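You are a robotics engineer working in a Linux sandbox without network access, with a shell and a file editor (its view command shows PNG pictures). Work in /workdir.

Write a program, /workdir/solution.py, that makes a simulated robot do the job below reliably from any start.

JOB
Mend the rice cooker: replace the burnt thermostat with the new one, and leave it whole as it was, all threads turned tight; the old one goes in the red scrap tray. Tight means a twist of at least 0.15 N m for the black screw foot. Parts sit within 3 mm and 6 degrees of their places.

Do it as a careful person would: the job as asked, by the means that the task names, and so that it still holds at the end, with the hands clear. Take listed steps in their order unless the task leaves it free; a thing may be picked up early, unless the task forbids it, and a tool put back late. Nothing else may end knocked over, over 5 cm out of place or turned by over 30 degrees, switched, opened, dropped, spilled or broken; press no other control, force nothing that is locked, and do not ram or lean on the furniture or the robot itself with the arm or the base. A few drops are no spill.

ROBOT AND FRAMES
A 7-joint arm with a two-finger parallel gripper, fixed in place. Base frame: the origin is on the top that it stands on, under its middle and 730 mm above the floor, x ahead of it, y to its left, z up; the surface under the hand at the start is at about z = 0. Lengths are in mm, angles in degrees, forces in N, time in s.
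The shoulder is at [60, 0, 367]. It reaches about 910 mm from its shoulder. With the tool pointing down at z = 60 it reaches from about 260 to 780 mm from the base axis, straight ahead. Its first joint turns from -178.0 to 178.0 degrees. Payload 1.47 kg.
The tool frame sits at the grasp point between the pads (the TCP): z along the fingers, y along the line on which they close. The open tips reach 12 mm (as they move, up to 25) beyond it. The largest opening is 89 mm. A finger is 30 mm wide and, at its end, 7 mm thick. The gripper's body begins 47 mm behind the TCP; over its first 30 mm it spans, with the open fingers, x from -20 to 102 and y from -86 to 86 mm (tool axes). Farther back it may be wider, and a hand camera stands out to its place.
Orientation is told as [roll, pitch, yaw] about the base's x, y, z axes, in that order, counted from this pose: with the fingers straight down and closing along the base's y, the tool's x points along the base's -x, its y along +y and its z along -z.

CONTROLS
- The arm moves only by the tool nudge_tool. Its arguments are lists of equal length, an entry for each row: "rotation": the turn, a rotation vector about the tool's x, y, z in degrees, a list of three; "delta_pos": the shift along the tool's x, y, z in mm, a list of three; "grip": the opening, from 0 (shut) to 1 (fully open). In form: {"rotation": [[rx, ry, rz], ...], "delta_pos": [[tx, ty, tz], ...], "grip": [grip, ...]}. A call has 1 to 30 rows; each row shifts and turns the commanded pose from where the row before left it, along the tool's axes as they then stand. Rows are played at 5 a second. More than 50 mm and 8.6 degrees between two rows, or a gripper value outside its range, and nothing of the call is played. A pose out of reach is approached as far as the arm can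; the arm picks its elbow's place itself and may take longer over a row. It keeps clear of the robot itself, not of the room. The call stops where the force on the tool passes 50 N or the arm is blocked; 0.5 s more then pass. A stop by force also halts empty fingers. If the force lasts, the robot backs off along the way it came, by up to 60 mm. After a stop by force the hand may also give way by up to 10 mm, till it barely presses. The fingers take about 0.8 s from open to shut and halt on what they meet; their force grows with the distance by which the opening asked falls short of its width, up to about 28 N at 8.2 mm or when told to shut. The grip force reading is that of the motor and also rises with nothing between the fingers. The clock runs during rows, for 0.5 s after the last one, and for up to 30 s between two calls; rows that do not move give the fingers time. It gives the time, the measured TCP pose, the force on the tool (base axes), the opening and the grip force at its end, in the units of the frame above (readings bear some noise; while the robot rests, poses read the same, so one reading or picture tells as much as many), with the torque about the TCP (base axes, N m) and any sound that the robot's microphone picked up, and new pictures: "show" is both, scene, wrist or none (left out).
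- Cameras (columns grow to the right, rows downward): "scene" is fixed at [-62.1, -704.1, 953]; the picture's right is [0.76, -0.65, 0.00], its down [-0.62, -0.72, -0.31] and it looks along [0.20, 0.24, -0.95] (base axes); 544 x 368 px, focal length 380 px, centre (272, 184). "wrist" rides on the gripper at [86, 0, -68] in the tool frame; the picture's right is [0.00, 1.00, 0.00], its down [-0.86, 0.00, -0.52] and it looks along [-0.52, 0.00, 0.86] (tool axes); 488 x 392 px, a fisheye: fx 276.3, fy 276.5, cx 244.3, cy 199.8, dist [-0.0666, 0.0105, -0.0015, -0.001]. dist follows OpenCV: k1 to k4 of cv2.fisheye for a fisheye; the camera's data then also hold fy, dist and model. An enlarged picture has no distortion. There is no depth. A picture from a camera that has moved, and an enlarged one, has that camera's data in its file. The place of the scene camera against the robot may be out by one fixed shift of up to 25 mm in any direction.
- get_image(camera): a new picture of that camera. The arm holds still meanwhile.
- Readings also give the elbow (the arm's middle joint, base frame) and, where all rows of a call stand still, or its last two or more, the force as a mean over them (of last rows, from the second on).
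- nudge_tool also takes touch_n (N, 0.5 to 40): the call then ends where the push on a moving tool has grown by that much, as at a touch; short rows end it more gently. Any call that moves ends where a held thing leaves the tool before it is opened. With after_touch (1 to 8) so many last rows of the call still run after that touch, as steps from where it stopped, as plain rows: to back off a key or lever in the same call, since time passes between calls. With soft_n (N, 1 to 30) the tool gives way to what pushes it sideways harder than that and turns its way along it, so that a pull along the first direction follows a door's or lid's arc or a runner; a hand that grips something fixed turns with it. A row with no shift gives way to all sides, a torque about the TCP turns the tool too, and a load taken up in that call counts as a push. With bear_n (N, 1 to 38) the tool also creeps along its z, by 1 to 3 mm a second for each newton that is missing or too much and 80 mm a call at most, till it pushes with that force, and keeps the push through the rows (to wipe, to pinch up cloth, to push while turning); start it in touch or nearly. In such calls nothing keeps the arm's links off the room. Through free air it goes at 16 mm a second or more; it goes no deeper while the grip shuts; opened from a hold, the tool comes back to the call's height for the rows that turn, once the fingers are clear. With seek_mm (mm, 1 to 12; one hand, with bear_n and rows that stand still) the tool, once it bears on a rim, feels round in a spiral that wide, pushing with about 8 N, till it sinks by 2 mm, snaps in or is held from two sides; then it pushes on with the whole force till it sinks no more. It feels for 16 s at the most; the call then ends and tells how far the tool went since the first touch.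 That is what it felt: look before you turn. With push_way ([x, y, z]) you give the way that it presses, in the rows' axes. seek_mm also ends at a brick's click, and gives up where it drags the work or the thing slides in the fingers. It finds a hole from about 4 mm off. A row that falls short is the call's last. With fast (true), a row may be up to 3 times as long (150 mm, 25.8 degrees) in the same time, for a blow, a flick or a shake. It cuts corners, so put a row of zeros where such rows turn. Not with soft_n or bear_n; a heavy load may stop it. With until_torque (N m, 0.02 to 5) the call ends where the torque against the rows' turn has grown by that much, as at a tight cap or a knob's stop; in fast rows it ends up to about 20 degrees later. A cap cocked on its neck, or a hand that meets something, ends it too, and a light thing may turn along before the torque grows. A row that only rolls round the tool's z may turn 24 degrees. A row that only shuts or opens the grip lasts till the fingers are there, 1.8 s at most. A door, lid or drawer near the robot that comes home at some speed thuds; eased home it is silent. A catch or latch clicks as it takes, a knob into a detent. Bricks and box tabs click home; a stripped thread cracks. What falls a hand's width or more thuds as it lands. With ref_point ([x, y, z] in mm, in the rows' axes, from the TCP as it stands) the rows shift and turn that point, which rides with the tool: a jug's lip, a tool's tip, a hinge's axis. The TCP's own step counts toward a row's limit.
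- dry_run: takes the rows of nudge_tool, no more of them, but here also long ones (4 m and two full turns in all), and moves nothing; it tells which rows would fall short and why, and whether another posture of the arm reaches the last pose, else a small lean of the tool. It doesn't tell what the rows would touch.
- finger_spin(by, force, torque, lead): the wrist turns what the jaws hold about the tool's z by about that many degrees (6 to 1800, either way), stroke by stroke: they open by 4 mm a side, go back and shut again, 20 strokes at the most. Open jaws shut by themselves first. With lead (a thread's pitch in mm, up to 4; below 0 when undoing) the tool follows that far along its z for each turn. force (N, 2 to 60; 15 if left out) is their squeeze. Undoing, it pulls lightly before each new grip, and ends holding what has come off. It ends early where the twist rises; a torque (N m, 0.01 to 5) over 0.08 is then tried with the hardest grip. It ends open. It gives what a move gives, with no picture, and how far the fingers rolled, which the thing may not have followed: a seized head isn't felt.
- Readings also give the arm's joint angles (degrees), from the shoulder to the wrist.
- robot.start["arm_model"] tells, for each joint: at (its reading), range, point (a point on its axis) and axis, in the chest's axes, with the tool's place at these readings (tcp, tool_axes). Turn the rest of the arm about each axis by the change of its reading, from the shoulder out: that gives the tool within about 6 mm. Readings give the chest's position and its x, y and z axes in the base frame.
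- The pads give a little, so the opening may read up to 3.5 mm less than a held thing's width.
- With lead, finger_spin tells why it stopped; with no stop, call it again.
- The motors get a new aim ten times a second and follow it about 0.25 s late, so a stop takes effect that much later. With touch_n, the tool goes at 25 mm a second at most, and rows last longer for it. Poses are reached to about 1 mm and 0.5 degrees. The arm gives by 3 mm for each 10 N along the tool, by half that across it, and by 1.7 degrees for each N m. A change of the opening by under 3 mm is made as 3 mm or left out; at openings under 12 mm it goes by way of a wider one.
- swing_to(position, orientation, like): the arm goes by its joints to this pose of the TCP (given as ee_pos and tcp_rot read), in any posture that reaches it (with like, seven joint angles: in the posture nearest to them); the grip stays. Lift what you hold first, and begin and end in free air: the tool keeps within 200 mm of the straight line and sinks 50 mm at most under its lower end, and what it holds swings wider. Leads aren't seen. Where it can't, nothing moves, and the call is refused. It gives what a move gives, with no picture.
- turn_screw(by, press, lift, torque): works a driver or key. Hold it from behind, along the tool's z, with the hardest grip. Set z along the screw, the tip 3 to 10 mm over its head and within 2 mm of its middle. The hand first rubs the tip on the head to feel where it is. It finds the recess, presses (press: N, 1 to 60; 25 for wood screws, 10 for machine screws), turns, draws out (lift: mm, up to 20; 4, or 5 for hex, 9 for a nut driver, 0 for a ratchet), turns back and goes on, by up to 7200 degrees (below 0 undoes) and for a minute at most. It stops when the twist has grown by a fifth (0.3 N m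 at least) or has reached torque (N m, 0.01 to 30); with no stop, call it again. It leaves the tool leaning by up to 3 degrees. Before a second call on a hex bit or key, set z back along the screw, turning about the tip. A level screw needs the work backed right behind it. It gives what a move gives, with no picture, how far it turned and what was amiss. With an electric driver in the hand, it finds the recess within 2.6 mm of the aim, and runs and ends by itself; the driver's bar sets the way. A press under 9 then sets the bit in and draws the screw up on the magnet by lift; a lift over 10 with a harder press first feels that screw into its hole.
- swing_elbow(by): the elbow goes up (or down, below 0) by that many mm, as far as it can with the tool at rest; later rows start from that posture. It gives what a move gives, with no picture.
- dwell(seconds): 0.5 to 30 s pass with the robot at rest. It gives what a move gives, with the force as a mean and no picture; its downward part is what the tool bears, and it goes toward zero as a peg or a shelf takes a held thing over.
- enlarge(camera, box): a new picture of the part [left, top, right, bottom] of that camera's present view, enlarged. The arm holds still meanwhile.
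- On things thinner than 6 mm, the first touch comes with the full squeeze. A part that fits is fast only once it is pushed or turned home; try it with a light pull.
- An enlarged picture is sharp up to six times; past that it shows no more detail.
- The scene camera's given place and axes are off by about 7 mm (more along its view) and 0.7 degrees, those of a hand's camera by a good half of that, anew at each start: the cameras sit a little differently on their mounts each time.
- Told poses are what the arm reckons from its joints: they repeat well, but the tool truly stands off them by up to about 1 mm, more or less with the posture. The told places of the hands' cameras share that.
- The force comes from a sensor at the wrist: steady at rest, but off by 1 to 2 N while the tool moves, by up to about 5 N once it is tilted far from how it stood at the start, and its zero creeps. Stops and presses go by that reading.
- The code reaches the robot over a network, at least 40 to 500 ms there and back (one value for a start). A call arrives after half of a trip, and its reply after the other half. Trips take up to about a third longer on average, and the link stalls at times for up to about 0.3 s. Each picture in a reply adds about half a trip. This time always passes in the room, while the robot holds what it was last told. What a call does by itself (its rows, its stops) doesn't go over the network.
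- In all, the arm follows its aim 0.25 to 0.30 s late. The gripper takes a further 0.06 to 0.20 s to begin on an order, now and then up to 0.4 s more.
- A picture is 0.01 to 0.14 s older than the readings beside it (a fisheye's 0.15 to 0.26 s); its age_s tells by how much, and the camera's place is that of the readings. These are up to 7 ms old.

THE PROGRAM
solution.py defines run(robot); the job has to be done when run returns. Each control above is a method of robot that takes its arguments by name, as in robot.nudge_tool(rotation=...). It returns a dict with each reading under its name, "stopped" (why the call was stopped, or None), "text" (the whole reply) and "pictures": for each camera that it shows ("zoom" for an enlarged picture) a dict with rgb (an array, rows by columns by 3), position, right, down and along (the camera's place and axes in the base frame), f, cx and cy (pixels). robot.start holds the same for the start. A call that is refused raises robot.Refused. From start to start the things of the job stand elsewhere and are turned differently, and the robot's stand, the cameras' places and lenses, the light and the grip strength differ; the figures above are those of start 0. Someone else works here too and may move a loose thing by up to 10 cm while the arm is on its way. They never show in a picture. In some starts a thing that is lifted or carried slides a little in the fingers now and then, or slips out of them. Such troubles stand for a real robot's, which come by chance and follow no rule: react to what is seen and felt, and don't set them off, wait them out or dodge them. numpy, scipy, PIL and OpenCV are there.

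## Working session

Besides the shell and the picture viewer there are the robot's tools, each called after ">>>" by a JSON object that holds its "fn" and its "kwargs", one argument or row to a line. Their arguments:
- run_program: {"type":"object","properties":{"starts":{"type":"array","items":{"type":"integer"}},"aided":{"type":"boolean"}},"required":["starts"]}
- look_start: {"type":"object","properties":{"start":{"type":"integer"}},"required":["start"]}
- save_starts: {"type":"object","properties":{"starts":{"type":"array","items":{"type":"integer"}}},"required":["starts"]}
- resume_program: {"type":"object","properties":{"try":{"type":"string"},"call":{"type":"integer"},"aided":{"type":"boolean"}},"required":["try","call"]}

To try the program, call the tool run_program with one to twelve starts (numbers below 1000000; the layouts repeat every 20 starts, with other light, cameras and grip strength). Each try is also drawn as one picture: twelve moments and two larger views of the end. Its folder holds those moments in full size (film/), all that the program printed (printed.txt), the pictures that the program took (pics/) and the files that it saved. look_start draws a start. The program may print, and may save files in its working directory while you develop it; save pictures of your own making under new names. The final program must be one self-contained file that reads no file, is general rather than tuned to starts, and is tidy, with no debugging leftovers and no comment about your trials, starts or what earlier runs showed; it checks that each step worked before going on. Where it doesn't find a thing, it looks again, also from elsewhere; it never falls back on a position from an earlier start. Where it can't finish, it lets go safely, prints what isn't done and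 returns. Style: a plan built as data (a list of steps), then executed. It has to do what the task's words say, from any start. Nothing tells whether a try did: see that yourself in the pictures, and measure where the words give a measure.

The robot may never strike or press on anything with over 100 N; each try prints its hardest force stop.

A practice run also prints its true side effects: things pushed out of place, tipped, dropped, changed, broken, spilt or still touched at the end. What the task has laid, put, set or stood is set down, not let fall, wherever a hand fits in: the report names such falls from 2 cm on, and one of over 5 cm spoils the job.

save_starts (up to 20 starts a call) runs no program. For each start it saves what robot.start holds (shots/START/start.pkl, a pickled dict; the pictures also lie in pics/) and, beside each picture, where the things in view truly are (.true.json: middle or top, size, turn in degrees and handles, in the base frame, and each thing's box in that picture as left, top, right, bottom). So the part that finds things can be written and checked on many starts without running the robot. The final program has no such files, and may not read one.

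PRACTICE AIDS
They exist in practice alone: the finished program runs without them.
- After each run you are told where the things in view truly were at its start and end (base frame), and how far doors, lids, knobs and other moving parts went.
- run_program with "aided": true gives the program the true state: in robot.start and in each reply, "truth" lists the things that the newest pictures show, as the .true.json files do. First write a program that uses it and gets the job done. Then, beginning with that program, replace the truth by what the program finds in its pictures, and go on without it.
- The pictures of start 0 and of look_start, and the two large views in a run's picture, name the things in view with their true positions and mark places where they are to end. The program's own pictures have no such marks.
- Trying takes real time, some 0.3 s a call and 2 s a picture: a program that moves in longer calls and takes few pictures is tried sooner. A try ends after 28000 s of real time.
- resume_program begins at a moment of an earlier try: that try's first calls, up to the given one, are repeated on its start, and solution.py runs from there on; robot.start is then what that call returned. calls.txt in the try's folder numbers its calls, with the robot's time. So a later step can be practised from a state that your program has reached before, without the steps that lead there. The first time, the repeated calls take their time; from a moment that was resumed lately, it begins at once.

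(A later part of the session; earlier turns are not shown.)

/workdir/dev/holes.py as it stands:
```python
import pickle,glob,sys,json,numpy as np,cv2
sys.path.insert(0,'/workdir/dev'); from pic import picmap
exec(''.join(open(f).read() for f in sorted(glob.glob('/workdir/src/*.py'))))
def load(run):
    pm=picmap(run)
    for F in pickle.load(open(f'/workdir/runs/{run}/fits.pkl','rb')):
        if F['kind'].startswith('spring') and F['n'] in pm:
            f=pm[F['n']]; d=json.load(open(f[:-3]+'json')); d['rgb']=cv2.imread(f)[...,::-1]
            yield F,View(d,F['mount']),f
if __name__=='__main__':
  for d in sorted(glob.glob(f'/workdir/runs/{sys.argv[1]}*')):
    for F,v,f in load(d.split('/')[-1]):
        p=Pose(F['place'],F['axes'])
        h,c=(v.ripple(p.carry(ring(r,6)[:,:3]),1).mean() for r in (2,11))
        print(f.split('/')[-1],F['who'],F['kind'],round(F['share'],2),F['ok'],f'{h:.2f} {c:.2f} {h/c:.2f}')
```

>>> {"fn": "run_program", "kwargs": {
  "starts": [300,301,302,303,304,305,306,307,308,309,310,311],
  "aided": true
}}

```text
start 300: the program ran to its end; ended at 1239 s after 663 calls; force stops 0; side effects: none; picture: runs/047_start300/film.png
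truly, at the start (base frame, mm): new thermostat middle [178.0, -780.0, 14.0], turned -49.0 degrees; cream base shell middle [217.0, -380.0, 107.0], turned -90.0 degrees; black screw foot middle [277.0, -380.0, 121.0], turned -90.0 degrees; black screw foot middle [187.0, -432.0, 121.0], turned -90.0 degrees; black screw foot middle [187.0, -328.0, 121.0], turned -90.0 degrees; scrap tray top [276.0, -610.0, 4.0], turned 0.0 degrees
truly, at the end (base frame, mm): new thermostat middle [217.0, -380.0, 78.0], turned 0.0 degrees; coil spring middle [216.0, -380.0, 92.0], turned 31.0 degrees; cream base shell middle [-5.0, -411.0, 19.0], turned -120.0 degrees; metal bridge middle [157.0, -495.0, 7.0], turned -159.0 degrees; black screw foot middle [377.0, -261.0, 10.0], turned -103.0 degrees; black screw foot middle [17.0, -561.0, 10.0], turned 125.0 degrees; black screw foot middle [28.0, -270.0, 10.0], turned -35.0 degrees; burnt thermostat middle [268.0, -634.0, 24.0], turned 21.0 degrees; scrap tray top [270.0, -636.0, 4.0], turned 21.0 degrees; red scrap tray middle [270.0, -636.0, 13.0], turned 21.0 degrees; rice cooker leaflet middle [509.0, -556.0, 133.0], turned -96.0 degrees; green round capacitor middle [201.0, -102.0, 25.0], turned 90.0 degrees; black round capacitor middle [309.0, -102.0, 22.0], turned -90.0 degrees
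take_off bridge: LET GO at 202 from the middle, z 180
take_off spring: the arm didn't get there (stopped in row 12: the arm was blocked (arm near the robot's body); the commanded pose is now the measured one)
scrap burnt thermostat: LET GO at 237 from the middle, z 180
put_in new thermostat: LET GO at 145 from the middle, z 182
put_in new thermostat: the fingers met something on the way down
put_in spring: LET GO at 72 from the middle, z 181
clip_on bridge: LET GO at 101 from the middle, z 180
clip_on bridge: the hand can't get at it
clip_on bridge: the hand can't get at it
clip_on bridge: the hand can't get at it
clip_on bridge: the hand can't get at it
clip_on bridge: the hand can't get at it
clip_on bridge: the hand can't get at it
FAILED clip_on bridge
cpu 246

start 301: the program ran to its end; ended at 2107 s after 1222 calls; force stops 0; side effects: none; picture: runs/047_start301/film.png
truly, at the start (base frame, mm): new thermostat middle [719.0, 57.0, 14.0], turned -44.0 degrees; cream base shell middle [480.0, 217.0, 107.0], turned 0.0 degrees; black screw foot middle [480.0, 277.0, 121.0], turned 0.0 degrees; black screw foot middle [532.0, 187.0, 121.0], turned 0.0 degrees; black screw foot middle [428.0, 187.0, 121.0], turned 0.0 degrees; scrap tray top [824.0, 143.0, 4.0], turned 174.0 degrees
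truly, at the end (base frame, mm): new thermostat middle [480.0, 217.0, 78.0], turned 0.0 degrees; coil spring middle [508.0, 197.0, 78.0], turned 1.0 degrees; cream base shell middle [451.0, -3.0, 19.0], turned -50.0 degrees; metal bridge middle [660.0, 127.0, 5.0], turned -20.0 degrees; black screw foot middle [361.0, 378.0, 10.0], turned 172.0 degrees; black screw foot middle [329.0, 87.0, 10.0], turned 152.0 degrees; black screw foot middle [601.0, 56.0, 10.0], turned 96.0 degrees; burnt thermostat middle [804.0, 147.0, 18.0], turned -5.0 degrees; scrap tray top [824.0, 143.0, 4.0], turned 174.0 degrees; short white header middle [202.0, 147.0, 18.0], turned 0.0 degrees; green round capacitor middle [202.0, 201.0, 25.0], turned 180.0 degrees
take_off spring: LET GO at 268 from the middle, z 101
put_in spring: LET GO at 1 from the middle, z 127
put_in spring: the fingers didn't close on it
put_in spring: the fingers met something on the way down
take_off spring: LET GO at 262 from the middle, z 101
put_in spring: LET GO at 0 from the middle, z 181
put_in spring: the fingers met something on the way down
put_in spring: it is nowhere to be seen
put_in spring: it is nowhere to be seen
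put_in spring: it is nowhere to be seen
put_in spring: it is nowhere to be seen
put_in spring: it is nowhere to be seen
FAILED put_in spring
cpu 410

start 302: the program ran to its end; ended at 2759 s after 1204 calls; force stops 0; side effects: none; picture: runs/047_start302/film.png
truly, at the start (base frame, mm): new thermostat middle [411.0, -354.0, 14.0], turned -77.0 degrees; cream base shell middle [267.0, -230.0, 107.0], turned -90.0 degrees; black screw foot middle [327.0, -230.0, 121.0], turned -90.0 degrees; black screw foot middle [237.0, -282.0, 121.0], turned -90.0 degrees; black screw foot middle [237.0, -178.0, 121.0], turned -90.0 degrees; scrap tray top [231.0, -591.0, 4.0], turned -8.0 degrees; red scrap tray middle [231.0, -591.0, 13.0], turned -8.0 degrees
truly, at the end (base frame, mm): new thermostat middle [267.0, -230.0, 78.0], turned -92.0 degrees; coil spring middle [266.0, -231.0, 92.0], turned -91.0 degrees; cream base shell middle [307.0, -441.0, 19.0], turned -119.0 degrees; metal bridge middle [32.0, -125.0, 5.0], turned -145.0 degrees; black screw foot middle [136.0, -390.0, 10.0], turned -39.0 degrees; black screw foot middle [127.0, -469.0, 10.0], turned -32.0 degrees; black screw foot middle [67.0, -411.0, 10.0], turned 36.0 degrees; burnt thermostat middle [87.0, -320.0, 14.0], turned -109.0 degrees; scrap tray top [229.0, -599.0, 4.0], turned -11.0 degrees; red scrap tray middle [229.0, -599.0, 13.0], turned -11.0 degrees
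take_off bridge: LET GO at 173 from the middle, z 180
take_off bridge: it is nowhere to be seen
take_off bridge: the fingers didn't close on it
put_in new thermostat: LET GO at 1 from the middle, z 112
clip_on bridge: the hand can't get at it
clip_on bridge: the hand can't get at it
clip_on bridge: the fingers didn't close on it
clip_on bridge: the fingers didn't close on it
clip_on bridge: the fingers didn't close on it
clip_on bridge: the fingers didn't close on it
clip_on bridge: the fingers didn't close on it
FAILED clip_on bridge
cpu 1672

start 303: the program ran to its end; ended at 722 s after 407 calls; force stops 0; side effects: cooker burnt was dropped, not set down; picture: runs/047_start303/film.png
truly, at the start (base frame, mm): new thermostat middle [579.0, -288.0, 14.0], turned 42.0 degrees; cream base shell middle [493.0, -115.0, 107.0], turned -45.0 degrees; black screw foot middle [535.0, -73.0, 121.0], turned -45.0 degrees; black screw foot middle [508.0, -173.0, 121.0], turned -45.0 degrees; black screw foot middle [435.0, -100.0, 121.0], turned -45.0 degrees; scrap tray top [710.0, -263.0, 4.0], turned 173.0 degrees; green round capacitor middle [285.0, 70.0, 25.0], turned 135.0 degrees; short white header middle [247.0, 32.0, 18.0], turned -45.0 degrees
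truly, at the end (base frame, mm): new thermostat middle [579.0, -288.0, 14.0], turned 42.0 degrees; coil spring middle [434.0, -426.0, 6.0], turned -81.0 degrees; cream base shell middle [314.0, -246.0, 19.0], turned -80.0 degrees; metal bridge middle [471.0, -326.0, 5.0], turned -74.0 degrees; black screw foot middle [563.0, -367.0, 10.0], turned 164.0 degrees; black screw foot middle [504.0, -427.0, 10.0], turned 110.0 degrees; black screw foot middle [373.0, -385.0, 10.0], turned -124.0 degrees; burnt thermostat middle [734.0, -388.0, 20.0], turned 177.0 degrees; scrap tray top [713.0, -262.0, 4.0], turned 174.0 degrees; red scrap tray middle [713.0, -262.0, 13.0], turned 174.0 degrees; rice cooker leaflet middle [776.0, -30.0, 133.0], turned -50.0 degrees
take_off bridge: LET GO at 213 from the middle, z 180
scrap burnt thermostat: it slipped out of the fingers
scrap burnt thermostat: it slipped out of the fingers
scrap burnt thermostat: LET GO at 137 from the middle, z 190
scrap burnt thermostat: the hand can't get at it
scrap burnt thermostat: the hand can't get at it
scrap burnt thermostat: the hand can't get at it
scrap burnt thermostat: the hand can't get at it
FAILED scrap burnt thermostat
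Traceback (most recent call last):
  File "solution.py", line 1913, in run
    _run0(_Rob(robot))
    ~~~~~^^^^^^^^^^^^^
  File "solution.py", line 1952, in _run0
    job.arm.rise(SURVEY_HEIGHT)
    ~~~~~~~~~~~~^^^^^^^^^^^^^^^
  File "solution.py", line 831, in rise
    self.go(self.stance._replace(place=at(self.aim.place, z)))
    ~~~~~~~^^^^^^^^^^^^^^^^^^^^^^^^^^^^^^^^^^^^^^^^^^^^^^^^^^^
  File "solution.py", line 811, in go
    raise (OutOfReach if ended == "out of reach" else Trouble)(f"the arm didn't get there ({ended})")
<run_path>.OutOfReach: the arm didn't get there (out of reach)

cpu 105

start 304: the program ran to its end; ended at 2336 s after 1118 calls; force stops 0; side effects: none; picture: runs/047_start304/film.png
truly, at the start (base frame, mm): new thermostat middle [134.0, -578.0, 14.0], turned -134.0 degrees; cream base shell middle [267.0, -330.0, 107.0], turned -90.0 degrees; black screw foot middle [327.0, -330.0, 121.0], turned -90.0 degrees; black screw foot middle [237.0, -382.0, 121.0], turned -90.0 degrees; black screw foot middle [237.0, -278.0, 121.0], turned -90.0 degrees; scrap tray top [280.0, -543.0, 4.0], turned -19.0 degrees; red scrap tray middle [280.0, -543.0, 13.0], turned -19.0 degrees; rice cooker leaflet middle [547.0, -513.0, 133.0], turned -98.0 degrees
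truly, at the end (base frame, mm): new thermostat middle [267.0, -330.0, 78.0], turned -73.0 degrees; coil spring middle [268.0, -329.0, 92.0], turned -90.0 degrees; cream base shell middle [47.0, -361.0, 19.0], turned -120.0 degrees; metal bridge middle [240.0, -321.0, 82.0], turned -107.0 degrees; black screw foot middle [146.0, -491.0, 10.0], turned -100.0 degrees; black screw foot middle [-4.0, -501.0, 10.0], turned -142.0 degrees; black screw foot middle [75.0, -511.0, 10.0], turned -50.0 degrees; burnt thermostat middle [279.0, -545.0, 18.0], turned -80.0 degrees; scrap tray top [280.0, -543.0, 4.0], turned -19.0 degrees; red scrap tray middle [280.0, -543.0, 13.0], turned -19.0 degrees; short white header middle [197.0, -52.0, 18.0], turned -90.0 degrees; green round capacitor middle [251.0, -52.0, 25.0], turned 90.0 degrees
scrap burnt thermostat: LET GO at 0 from the middle, z 190
clip_on bridge: LET GO at 2 from the middle, z 157
clip_on bridge: it is nowhere to be seen
clip_on bridge: it is nowhere to be seen
clip_on bridge: it is nowhere to be seen
clip_on bridge: it is nowhere to be seen
clip_on bridge: it is nowhere to be seen
clip_on bridge: it is nowhere to be seen
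FAILED clip_on bridge
cpu 1551

start 305: the program ran to its end; ended at 2298 s after 1437 calls; force stops 0; side effects: none; picture: runs/047_start305/film.png
truly, at the start (base frame, mm): new thermostat middle [191.0, -554.0, 14.0], turned 142.0 degrees; cream base shell middle [217.0, -280.0, 107.0], turned -90.0 degrees; metal bridge middle [217.0, -280.0, 103.0], turned -90.0 degrees; black screw foot middle [277.0, -280.0, 121.0], turned -90.0 degrees; black screw foot middle [187.0, -332.0, 121.0], turned -90.0 degrees; black screw foot middle [187.0, -228.0, 121.0], turned -90.0 degrees; scrap tray top [80.0, -435.0, 4.0], turned 58.0 degrees; rice cooker leaflet middle [452.0, -485.0, 133.0], turned -92.0 degrees; red scrap tray middle [80.0, -435.0, 13.0], turned 58.0 degrees
truly, at the end (base frame, mm): new thermostat middle [217.0, -280.0, 78.0], turned 20.0 degrees; coil spring middle [217.0, -279.0, 92.0], turned -164.0 degrees; cream base shell middle [79.0, -300.0, 64.0], turned -110.0 degrees; metal bridge middle [217.0, -280.0, 103.0], turned -90.0 degrees; black screw foot middle [-34.0, -430.0, 10.0], turned -48.0 degrees; black screw foot middle [27.0, -531.0, 10.0], turned -28.0 degrees; black screw foot middle [106.0, -561.0, 10.0], turned 84.0 degrees; burnt thermostat middle [74.0, -445.0, 18.0], turned 62.0 degrees; scrap tray top [74.0, -444.0, 4.0], turned 57.0 degrees; red scrap tray middle [74.0, -444.0, 13.0], turned 57.0 degrees; green round capacitor middle [201.0, -2.0, 25.0], turned 90.0 degrees; short white header middle [147.0, -2.0, 18.0], turned -90.0 degrees; rice cooker leaflet middle [452.0, -485.0, 133.0], turned -92.0 degrees; black round capacitor middle [309.0, -2.0, 22.0], turned -90.0 degrees
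take_off bridge: LET GO at 194 from the middle, z 62
scrap burnt thermostat: LET GO at 115 from the middle, z 188
put_in new thermostat: LET GO at 1 from the middle, z 184
clip_on bridge: LET GO at 1 from the middle, z 156
take_off bridge: LET GO at 200 from the middle, z 62
put_in spring: LET GO at 91 from the middle, z 180
clip_on bridge: LET GO at 1 from the middle, z 139
put_in shell: LET GO at 66 from the middle, z 200
put_in shell: it is nowhere to be seen
put_in shell: it is nowhere to be seen
put_in shell: it is nowhere to be seen
put_in shell: it is nowhere to be seen
put_in shell: it is nowhere to be seen
put_in shell: it is nowhere to be seen
FAILED put_in shell
cpu 594

start 306: the program ran to its end; ended at 2756 s after 1161 calls; force stops 0; side effects: none; picture: runs/047_start306/film.png
truly, at the start (base frame, mm): new thermostat middle [130.0, -515.0, 14.0], turned -5.0 degrees; cream base shell middle [267.0, -380.0, 107.0], turned -90.0 degrees; black screw foot middle [327.0, -380.0, 121.0], turned -90.0 degrees; black screw foot middle [237.0, -432.0, 121.0], turned -90.0 degrees; black screw foot middle [237.0, -328.0, 121.0], turned -90.0 degrees; scrap tray top [107.0, -722.0, 4.0], turned -5.0 degrees; green round capacitor middle [251.0, -102.0, 25.0], turned 90.0 degrees; black round capacitor middle [359.0, -102.0, 22.0], turned -90.0 degrees; large yellow transformer middle [413.0, -102.0, 27.0], turned 90.0 degrees; large brown capacitor middle [305.0, -34.0, 32.0], turned 0.0 degrees; short white header middle [197.0, -102.0, 18.0], turned -90.0 degrees; yellow block capacitor middle [359.0, -34.0, 22.0], turned 0.0 degrees; small teal transformer middle [251.0, -34.0, 22.0], turned -90.0 degrees; finned heat sink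 middle [414.0, -34.0, 28.0], turned -90.0 degrees; black round capacitor middle [197.0, -34.0, 22.0], turned 0.0 degrees
truly, at the end (base frame, mm): new thermostat middle [267.0, -380.0, 78.0], turned 90.0 degrees; coil spring middle [267.0, -380.0, 92.0], turned -91.0 degrees; cream base shell middle [265.0, -590.0, 19.0], turned -100.0 degrees; metal bridge middle [215.0, -330.0, 88.0], turned 51.0 degrees; black screw foot middle [96.0, -281.0, 10.0], turned -136.0 degrees; black screw foot middle [116.0, -601.0, 10.0], turned 132.0 degrees; black screw foot middle [44.0, -491.0, 10.0], turned -46.0 degrees; burnt thermostat middle [107.0, -721.0, 18.0], turned -96.0 degrees; scrap tray top [107.0, -722.0, 4.0], turned -5.0 degrees; rice cooker leaflet middle [538.0, -521.0, 133.0], turned -87.0 degrees; red scrap tray middle [107.0, -722.0, 13.0], turned -5.0 degrees
take_off bridge: LET GO at 167 from the middle, z 180
put_in new thermostat: the fingers didn't close on it
put_in new thermostat: LET GO at 206 from the middle, z 108
clip_on bridge: LET GO at 1 from the middle, z 180
clip_on bridge: it is nowhere to be seen
clip_on bridge: it is nowhere to be seen
clip_on bridge: it is nowhere to be seen
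clip_on bridge: it is nowhere to be seen
clip_on bridge: it has fallen where the hand can't get at it
clip_on bridge: it is nowhere to be seen
FAILED clip_on bridge
cpu 1654

start 307: the program ran to its end; ended at 1995 s after 1043 calls; force stops 0; side effects: none; picture: runs/047_start307/film.png
truly, at the start (base frame, mm): new thermostat middle [271.0, -550.0, 14.0], turned -48.0 degrees; cream base shell middle [217.0, -380.0, 107.0], turned -90.0 degrees; black screw foot middle [277.0, -380.0, 121.0], turned -90.0 degrees; black screw foot middle [187.0, -432.0, 121.0], turned -90.0 degrees; black screw foot middle [187.0, -328.0, 121.0], turned -90.0 degrees; scrap tray top [104.0, -657.0, 4.0], turned 13.0 degrees; black round capacitor middle [309.0, -102.0, 22.0], turned -90.0 degrees; large yellow transformer middle [363.0, -102.0, 27.0], turned 90.0 degrees; green round capacitor middle [201.0, -102.0, 25.0], turned 90.0 degrees; large brown capacitor middle [255.0, -34.0, 32.0], turned 0.0 degrees; short white header middle [147.0, -102.0, 18.0], turned -90.0 degrees; yellow block capacitor middle [309.0, -34.0, 22.0], turned 0.0 degrees; finned heat sink middle [364.0, -34.0, 28.0], turned -90.0 degrees; small teal transformer middle [201.0, -34.0, 22.0], turned -90.0 degrees; black round capacitor middle [147.0, -34.0, 22.0], turned 0.0 degrees; rice cooker leaflet middle [447.0, -578.0, 133.0], turned -92.0 degrees
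truly, at the end (base frame, mm): new thermostat middle [217.0, -380.0, 78.0], turned -17.0 degrees; coil spring middle [217.0, -380.0, 92.0], turned 23.0 degrees; cream base shell middle [-3.0, -411.0, 19.0], turned -120.0 degrees; metal bridge middle [-7.0, -580.0, 5.0], turned -27.0 degrees; black screw foot middle [96.0, -540.0, 10.0], turned -128.0 degrees; black screw foot middle [28.0, -272.0, 10.0], turned 50.0 degrees; black screw foot middle [216.0, -611.0, 10.0], turned -7.0 degrees; burnt thermostat middle [103.0, -657.0, 18.0], turned -77.0 degrees; scrap tray top [104.0, -657.0, 4.0], turned 13.0 degrees; red scrap tray middle [104.0, -657.0, 13.0], turned 13.0 degrees
put_in spring: LET GO at 1 from the middle, z 142
clip_on bridge: LET GO at 168 from the middle, z 179
clip_on bridge: LET GO at 211 from the middle, z 179
clip_on bridge: it can't be made out from close by
clip_on bridge: it can't be made out from close by
clip_on bridge: it can't be made out from close by
clip_on bridge: it can't be made out from close by
clip_on bridge: it can't be made out from close by
clip_on bridge: it can't be made out from close by
FAILED clip_on bridge
cpu 381

start 308: the program ran to its end; ended at 1986 s after 880 calls; force stops 0; side effects: none; picture: runs/047_start308/film.png
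truly, at the start (base frame, mm): new thermostat middle [282.0, -475.0, 14.0], turned 19.0 degrees; cream base shell middle [217.0, -280.0, 107.0], turned -90.0 degrees; black screw foot middle [277.0, -280.0, 121.0], turned -90.0 degrees; black screw foot middle [187.0, -332.0, 121.0], turned -90.0 degrees; black screw foot middle [187.0, -228.0, 121.0], turned -90.0 degrees; scrap tray top [91.0, -484.0, 4.0], turned -93.0 degrees; red scrap tray middle [91.0, -484.0, 13.0], turned -93.0 degrees
truly, at the end (base frame, mm): new thermostat middle [282.0, -475.0, 14.0], turned 19.0 degrees; coil spring middle [217.0, -279.0, 92.0], turned -92.0 degrees; cream base shell middle [-4.0, -310.0, 19.0], turned -140.0 degrees; metal bridge middle [226.0, -301.0, 88.0], turned 4.0 degrees; black screw foot middle [-13.0, -460.0, 10.0], turned -56.0 degrees; black screw foot middle [-14.0, -542.0, 10.0], turned -23.0 degrees; black screw foot middle [117.0, -602.0, 10.0], turned 83.0 degrees; burnt thermostat middle [217.0, -280.0, 78.0], turned -91.0 degrees; scrap tray top [91.0, -484.0, 4.0], turned -93.0 degrees; red scrap tray middle [91.0, -484.0, 13.0], turned -93.0 degrees; short white header middle [147.0, -2.0, 18.0], turned -90.0 degrees; green round capacitor middle [201.0, -2.0, 25.0], turned 90.0 degrees; rice cooker leaflet middle [475.0, -342.0, 133.0], turned -103.0 degrees
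take_off bridge: it slipped out of the fingers
take_off bridge: it is nowhere to be seen
take_off bridge: it is nowhere to be seen
take_off bridge: it is nowhere to be seen
take_off bridge: it is nowhere to be seen
take_off bridge: the fingers didn't close on it
take_off bridge: it is nowhere to be seen
FAILED take_off bridge
cpu 1363

start 309: the program ran to its end; ended at 2176 s after 1225 calls; force stops 0; side effects: scrap tray tipped; scrap tray was pushed out of place; scrap tray was dropped, not set down; picture: runs/047_start309/film.png
truly, at the start (base frame, mm): new thermostat middle [112.0, -662.0, 14.0], turned 66.0 degrees; cream base shell middle [267.0, -330.0, 107.0], turned -90.0 degrees; black screw foot middle [327.0, -330.0, 121.0], turned -90.0 degrees; black screw foot middle [237.0, -382.0, 121.0], turned -90.0 degrees; black screw foot middle [237.0, -278.0, 121.0], turned -90.0 degrees; scrap tray top [166.0, -512.0, 4.0], turned -42.0 degrees; rice cooker leaflet middle [535.0, -459.0, 133.0], turned -86.0 degrees; red scrap tray middle [166.0, -512.0, 13.0], turned -42.0 degrees
truly, at the end (base frame, mm): new thermostat middle [267.0, -330.0, 78.0], turned 17.0 degrees; cream base shell middle [48.0, -362.0, 19.0], turned -120.0 degrees; metal bridge middle [337.0, -521.0, 5.0], turned -90.0 degrees; black screw foot middle [257.0, -591.0, 10.0], turned -85.0 degrees; black screw foot middle [86.0, -570.0, 10.0], turned -87.0 degrees; black screw foot middle [37.0, -510.0, 10.0], turned -42.0 degrees; scrap tray top [188.0, -600.0, 33.0], turned -101.0 degrees; red scrap tray middle [185.0, -600.0, 25.0], turned -101.0 degrees; short white header middle [197.0, -52.0, 18.0], turned -90.0 degrees
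take_off spring: LET GO at 233 from the middle, z 180
scrap burnt thermostat: LET GO at 1 from the middle, z 190
put_in new thermostat: LET GO at 73 from the middle, z 184
put_in new thermostat: it slipped out of the fingers
put_in spring: the fingers met something on the way down
put_in spring: the arm didn't get there (stopped in row 1: the held thing left the tool; the commanded pose is now the measured one)
  setting it down: LET GO at 298 from the middle, z 183
put_in spring: it is nowhere to be seen
put_in spring: it is nowhere to be seen
put_in spring: it is nowhere to be seen
put_in spring: it is nowhere to be seen
put_in spring: it is nowhere to be seen
FAILED put_in spring
cpu 411

start 310: the program ran to its end; ended at 2237 s after 1015 calls; force stops 0; side effects: none; picture: runs/047_start310/film.png
truly, at the start (base frame, mm): new thermostat middle [683.0, 102.0, 14.0], turned 88.0 degrees; cream base shell middle [480.0, 217.0, 107.0], turned 0.0 degrees; black screw foot middle [480.0, 277.0, 121.0], turned 0.0 degrees; black screw foot middle [532.0, 187.0, 121.0], turned 0.0 degrees; black screw foot middle [428.0, 187.0, 121.0], turned 0.0 degrees; scrap tray top [677.0, 227.0, 4.0], turned 41.0 degrees
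truly, at the end (base frame, mm): new thermostat middle [683.0, 102.0, 14.0], turned 88.0 degrees; coil spring middle [319.0, 327.0, 6.0], turned 80.0 degrees; cream base shell middle [452.0, -3.0, 19.0], turned -50.0 degrees; metal bridge middle [620.0, 28.0, 5.0], turned -40.0 degrees; black screw foot middle [330.0, 86.0, 10.0], turned 141.0 degrees; black screw foot middle [581.0, -63.0, 10.0], turned 29.0 degrees; black screw foot middle [691.0, -33.0, 10.0], turned 138.0 degrees; burnt thermostat middle [420.0, 223.0, 91.0], turned 81.0 degrees; scrap tray top [677.0, 227.0, 4.0], turned 41.0 degrees; short white header middle [202.0, 147.0, 18.0], turned 0.0 degrees; green round capacitor middle [202.0, 201.0, 25.0], turned 180.0 degrees; red scrap tray middle [677.0, 227.0, 13.0], turned 41.0 degrees; rice cooker leaflet middle [630.0, 428.0, 133.0], turned -3.0 degrees; black round capacitor middle [134.0, 147.0, 22.0], turned 90.0 degrees
scrap burnt thermostat: LET GO at 70 from the middle, z 190
scrap burnt thermostat: it is nowhere to be seen
scrap burnt thermostat: it is nowhere to be seen
scrap burnt thermostat: it is nowhere to be seen
scrap burnt thermostat: it is nowhere to be seen
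scrap burnt thermostat: it is nowhere to be seen
scrap burnt thermostat: it is nowhere to be seen
FAILED scrap burnt thermostat
cpu 658

start 311: the program ran to its end; ended at 1773 s after 914 calls; force stops 0; side effects: none; picture: runs/047_start311/film.png
truly, at the start (base frame, mm): new thermostat middle [382.0, 35.0, 14.0], turned 142.0 degrees; cream base shell middle [592.0, 214.0, 107.0], turned -135.0 degrees; black screw foot middle [634.0, 172.0, 121.0], turned -135.0 degrees; black screw foot middle [534.0, 199.0, 121.0], turned -135.0 degrees; black screw foot middle [607.0, 272.0, 121.0], turned -135.0 degrees; scrap tray top [561.0, 40.0, 4.0], turned 130.0 degrees
truly, at the end (base frame, mm): cream base shell middle [592.0, 214.0, 107.0], turned -135.0 degrees; black screw foot middle [634.0, 172.0, 122.0], turned 169.0 degrees; black screw foot middle [332.0, 221.0, 10.0], turned 73.0 degrees; black screw foot middle [462.0, -8.0, 10.0], turned 5.0 degrees; burnt thermostat middle [563.0, 40.0, 18.0], turned -141.0 degrees; scrap tray top [561.0, 40.0, 4.0], turned 130.0 degrees; rice cooker leaflet middle [709.0, -72.0, 133.0], turned -132.0 degrees; red scrap tray middle [561.0, 40.0, 13.0], turned 130.0 degrees; black round capacitor middle [853.0, 346.0, 22.0], turned -135.0 degrees; green round capacitor middle [777.0, 422.0, 25.0], turned 45.0 degrees; large yellow transformer middle [892.0, 308.0, 27.0], turned 45.0 degrees; short white header middle [739.0, 460.0, 18.0], turned -135.0 degrees
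take_off spring: LET GO at 159 from the middle, z 180
scrap burnt thermostat: LET GO at 1 from the middle, z 190
put_in spring: it meets nothing to stand on
take_off spring: LET GO at 194 from the middle, z 180
put_in spring: LET GO at 221 from the middle, z 182
put_in spring: the arm didn't get there (out of reach)
put_in spring: the arm didn't get there (out of reach)
put_in spring: the arm didn't get there (out of reach)
clip_on bridge: LET GO at 68 from the middle, z 180
clip_on bridge: the arm didn't get there (out of reach)
clip_on bridge: the arm didn't get there (out of reach)
clip_on bridge: the arm didn't get there (out of reach)
clip_on bridge: the arm didn't get there (out of reach)
cpu 153
```

```bash
cd /workdir && ls && wc -l src/* && ls runs | tail -20 && python dev/holes.py 047 2>&1 | tail -60
```

```text
dev
pics
runs
shots
solution.py
src
start0
   71 src/00_head.py
  156 src/10_view.py
  212 src/20_fit.py
  212 src/25_shapes.py
  284 src/30_arm.py
   56 src/40_bench.py
  786 src/50_job.py
 1777 total
042_start243
042_start244
042_start245
042_start246
043_start243
044_start243
045_start243
046_start243
047_start300
047_start301
047_start302
047_start303
047_start304
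047_start305
047_start306
047_start307
047_start308
047_start309
047_start310
047_start311
1246_zoom.png sight spring-lying 0.49 False 0.01 0.01 0.42
1247_zoom.png sight spring-lying 0.29 False 0.29 0.14 2.14
1248_zoom.png sight spring-lying 0.37 False 0.38 0.18 2.13
1251_zoom.png sight spring-lying 0.29 False 0.14 0.09 1.57
1253_zoom.png sight spring 0.28 False 0.01 0.08 0.10
1256_zoom.png sight spring-lying 0.37 False 0.18 0.20 0.92
1257_zoom.png sight spring-lying 0.42 False 0.16 0.11 1.44
1258_zoom.png sight spring-lying 0.44 False 0.08 0.04 1.93
1262_zoom.png sight spring-lying 0.34 False 0.10 0.08 1.25
1263_zoom.png sight spring 0.31 False 0.02 0.06 0.37
1264_zoom.png sight spring-lying 0.29 False 0.04 0.04 0.83
1267_zoom.png sight spring 0.39 False 0.02 0.05 0.39
1268_zoom.png sight spring 0.35 False 0.02 0.05 0.37
1269_zoom.png sight spring-lying 0.24 False 0.10 0.05 1.95
1272_zoom.png sight spring-lying 0.44 False 0.08 0.12 0.70
1273_zoom.png sight spring-lying 0.38 False 0.20 0.16 1.21
1279_zoom.png sight_fallen spring-lying 0.37 False 0.07 0.09 0.78
1283_zoom.png sight_fallen spring 0.37 False 0.09 0.20 0.44
1288_zoom.png sight_fallen spring-lying 0.42 False 0.10 0.03 3.07
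1292_zoom.png sight_fallen spring-lying 0.3 False 0.17 0.18 0.95
323_zoom.png in_cooker spring 0.89 True 0.04 0.36 0.10
334_zoom.png hold spring 0.87 True 0.13 0.37 0.34
336_zoom.png in_cooker spring 0.92 True 0.05 0.36 0.15
353_zoom.png in_cooker spring 0.41 False 0.05 0.17 0.29
360_zoom.png sight_fallen spring-lying 0.41 False 0.34 0.21 1.62
364_zoom.png sight_fallen spring-lying 0.48 False 0.29 0.25 1.13
370_zoom.png sight spring 0.62 True 0.13 0.32 0.41
373_zoom.png sight spring 0.66 True 0.16 0.31 0.51
448_zoom.png in_cooker spring 0.31 False 0.04 0.15 0.26
452_zoom.png sight spring-lying 0.65 True 0.34 0.22 1.53
463_zoom.png hold spring-lying 0.61 True 0.17 0.14 1.22
470_zoom.png hold spring-lying 0.78 True 0.32 0.28 1.13
481_zoom.png in_cooker spring 0.34 False 0.04 0.14 0.27
486_zoom.png sight spring 0.82 True 0.18 0.32 0.55
495_zoom.png hold spring 0.84 True 0.25 0.34 0.73
504_zoom.png in_cooker spring 0.87 True 0.05 0.34 0.14
560_zoom.png in_cooker spring 0.88 True 0.04 0.34 0.13
578_zoom.png in_cooker spring 0.38 False 0.04 0.12 0.34
584_zoom.png sight_fallen spring-lying 0.46 False 0.35 0.23 1.57
588_zoom.png sight_fallen spring-lying 0.48 False 0.29 0.25 1.13
592_zoom.png sight spring-lying 0.43 False 0.14 0.12 1.18
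593_zoom.png sight spring-lying 0.34 False 0.12 0.19 0.63
597_zoom.png sight spring 0.63 True 0.10 0.34 0.29
600_zoom.png sight spring 0.67 True 0.07 0.35 0.21
603_zoom.png in_cooker spring 0.31 False 0.04 0.14 0.29
607_zoom.png sight spring-lying 0.69 True 0.23 0.33 0.71
639_zoom.png in_cooker spring 0.35 False 0.04 0.12 0.31
642_zoom.png in_cooker spring 0.34 False 0.04 0.12 0.33
648_zoom.png sight_fallen spring-lying 0.4 False 0.29 0.24 1.18
652_zoom.png sight_fallen spring 0.4 False 0.14 0.25 0.56
657_zoom.png sight spring 0.36 False 0.11 0.16 0.69
658_zoom.png sight spring 0.55 True 0.13 0.33 0.40
660_zoom.png sight spring 0.71 True 0.12 0.33 0.37
664_zoom.png sight spring-lying 0.63 True 0.30 0.22 1.39
673_zoom.png hold spring-lying 0.75 True 0.37 0.31 1.20
683_zoom.png sight spring 0.84 True 0.18 0.31 0.57
693_zoom.png hold spring 0.78 True 0.26 0.35 0.75
703_zoom.png in_cooker spring 0.88 True 0.05 0.35 0.14
739_zoom.png in_cooker spring 0.86 True 0.04 0.35 0.11
849_zoom.png in_cooker spring 0.87 True 0.05 0.34 0.13
```

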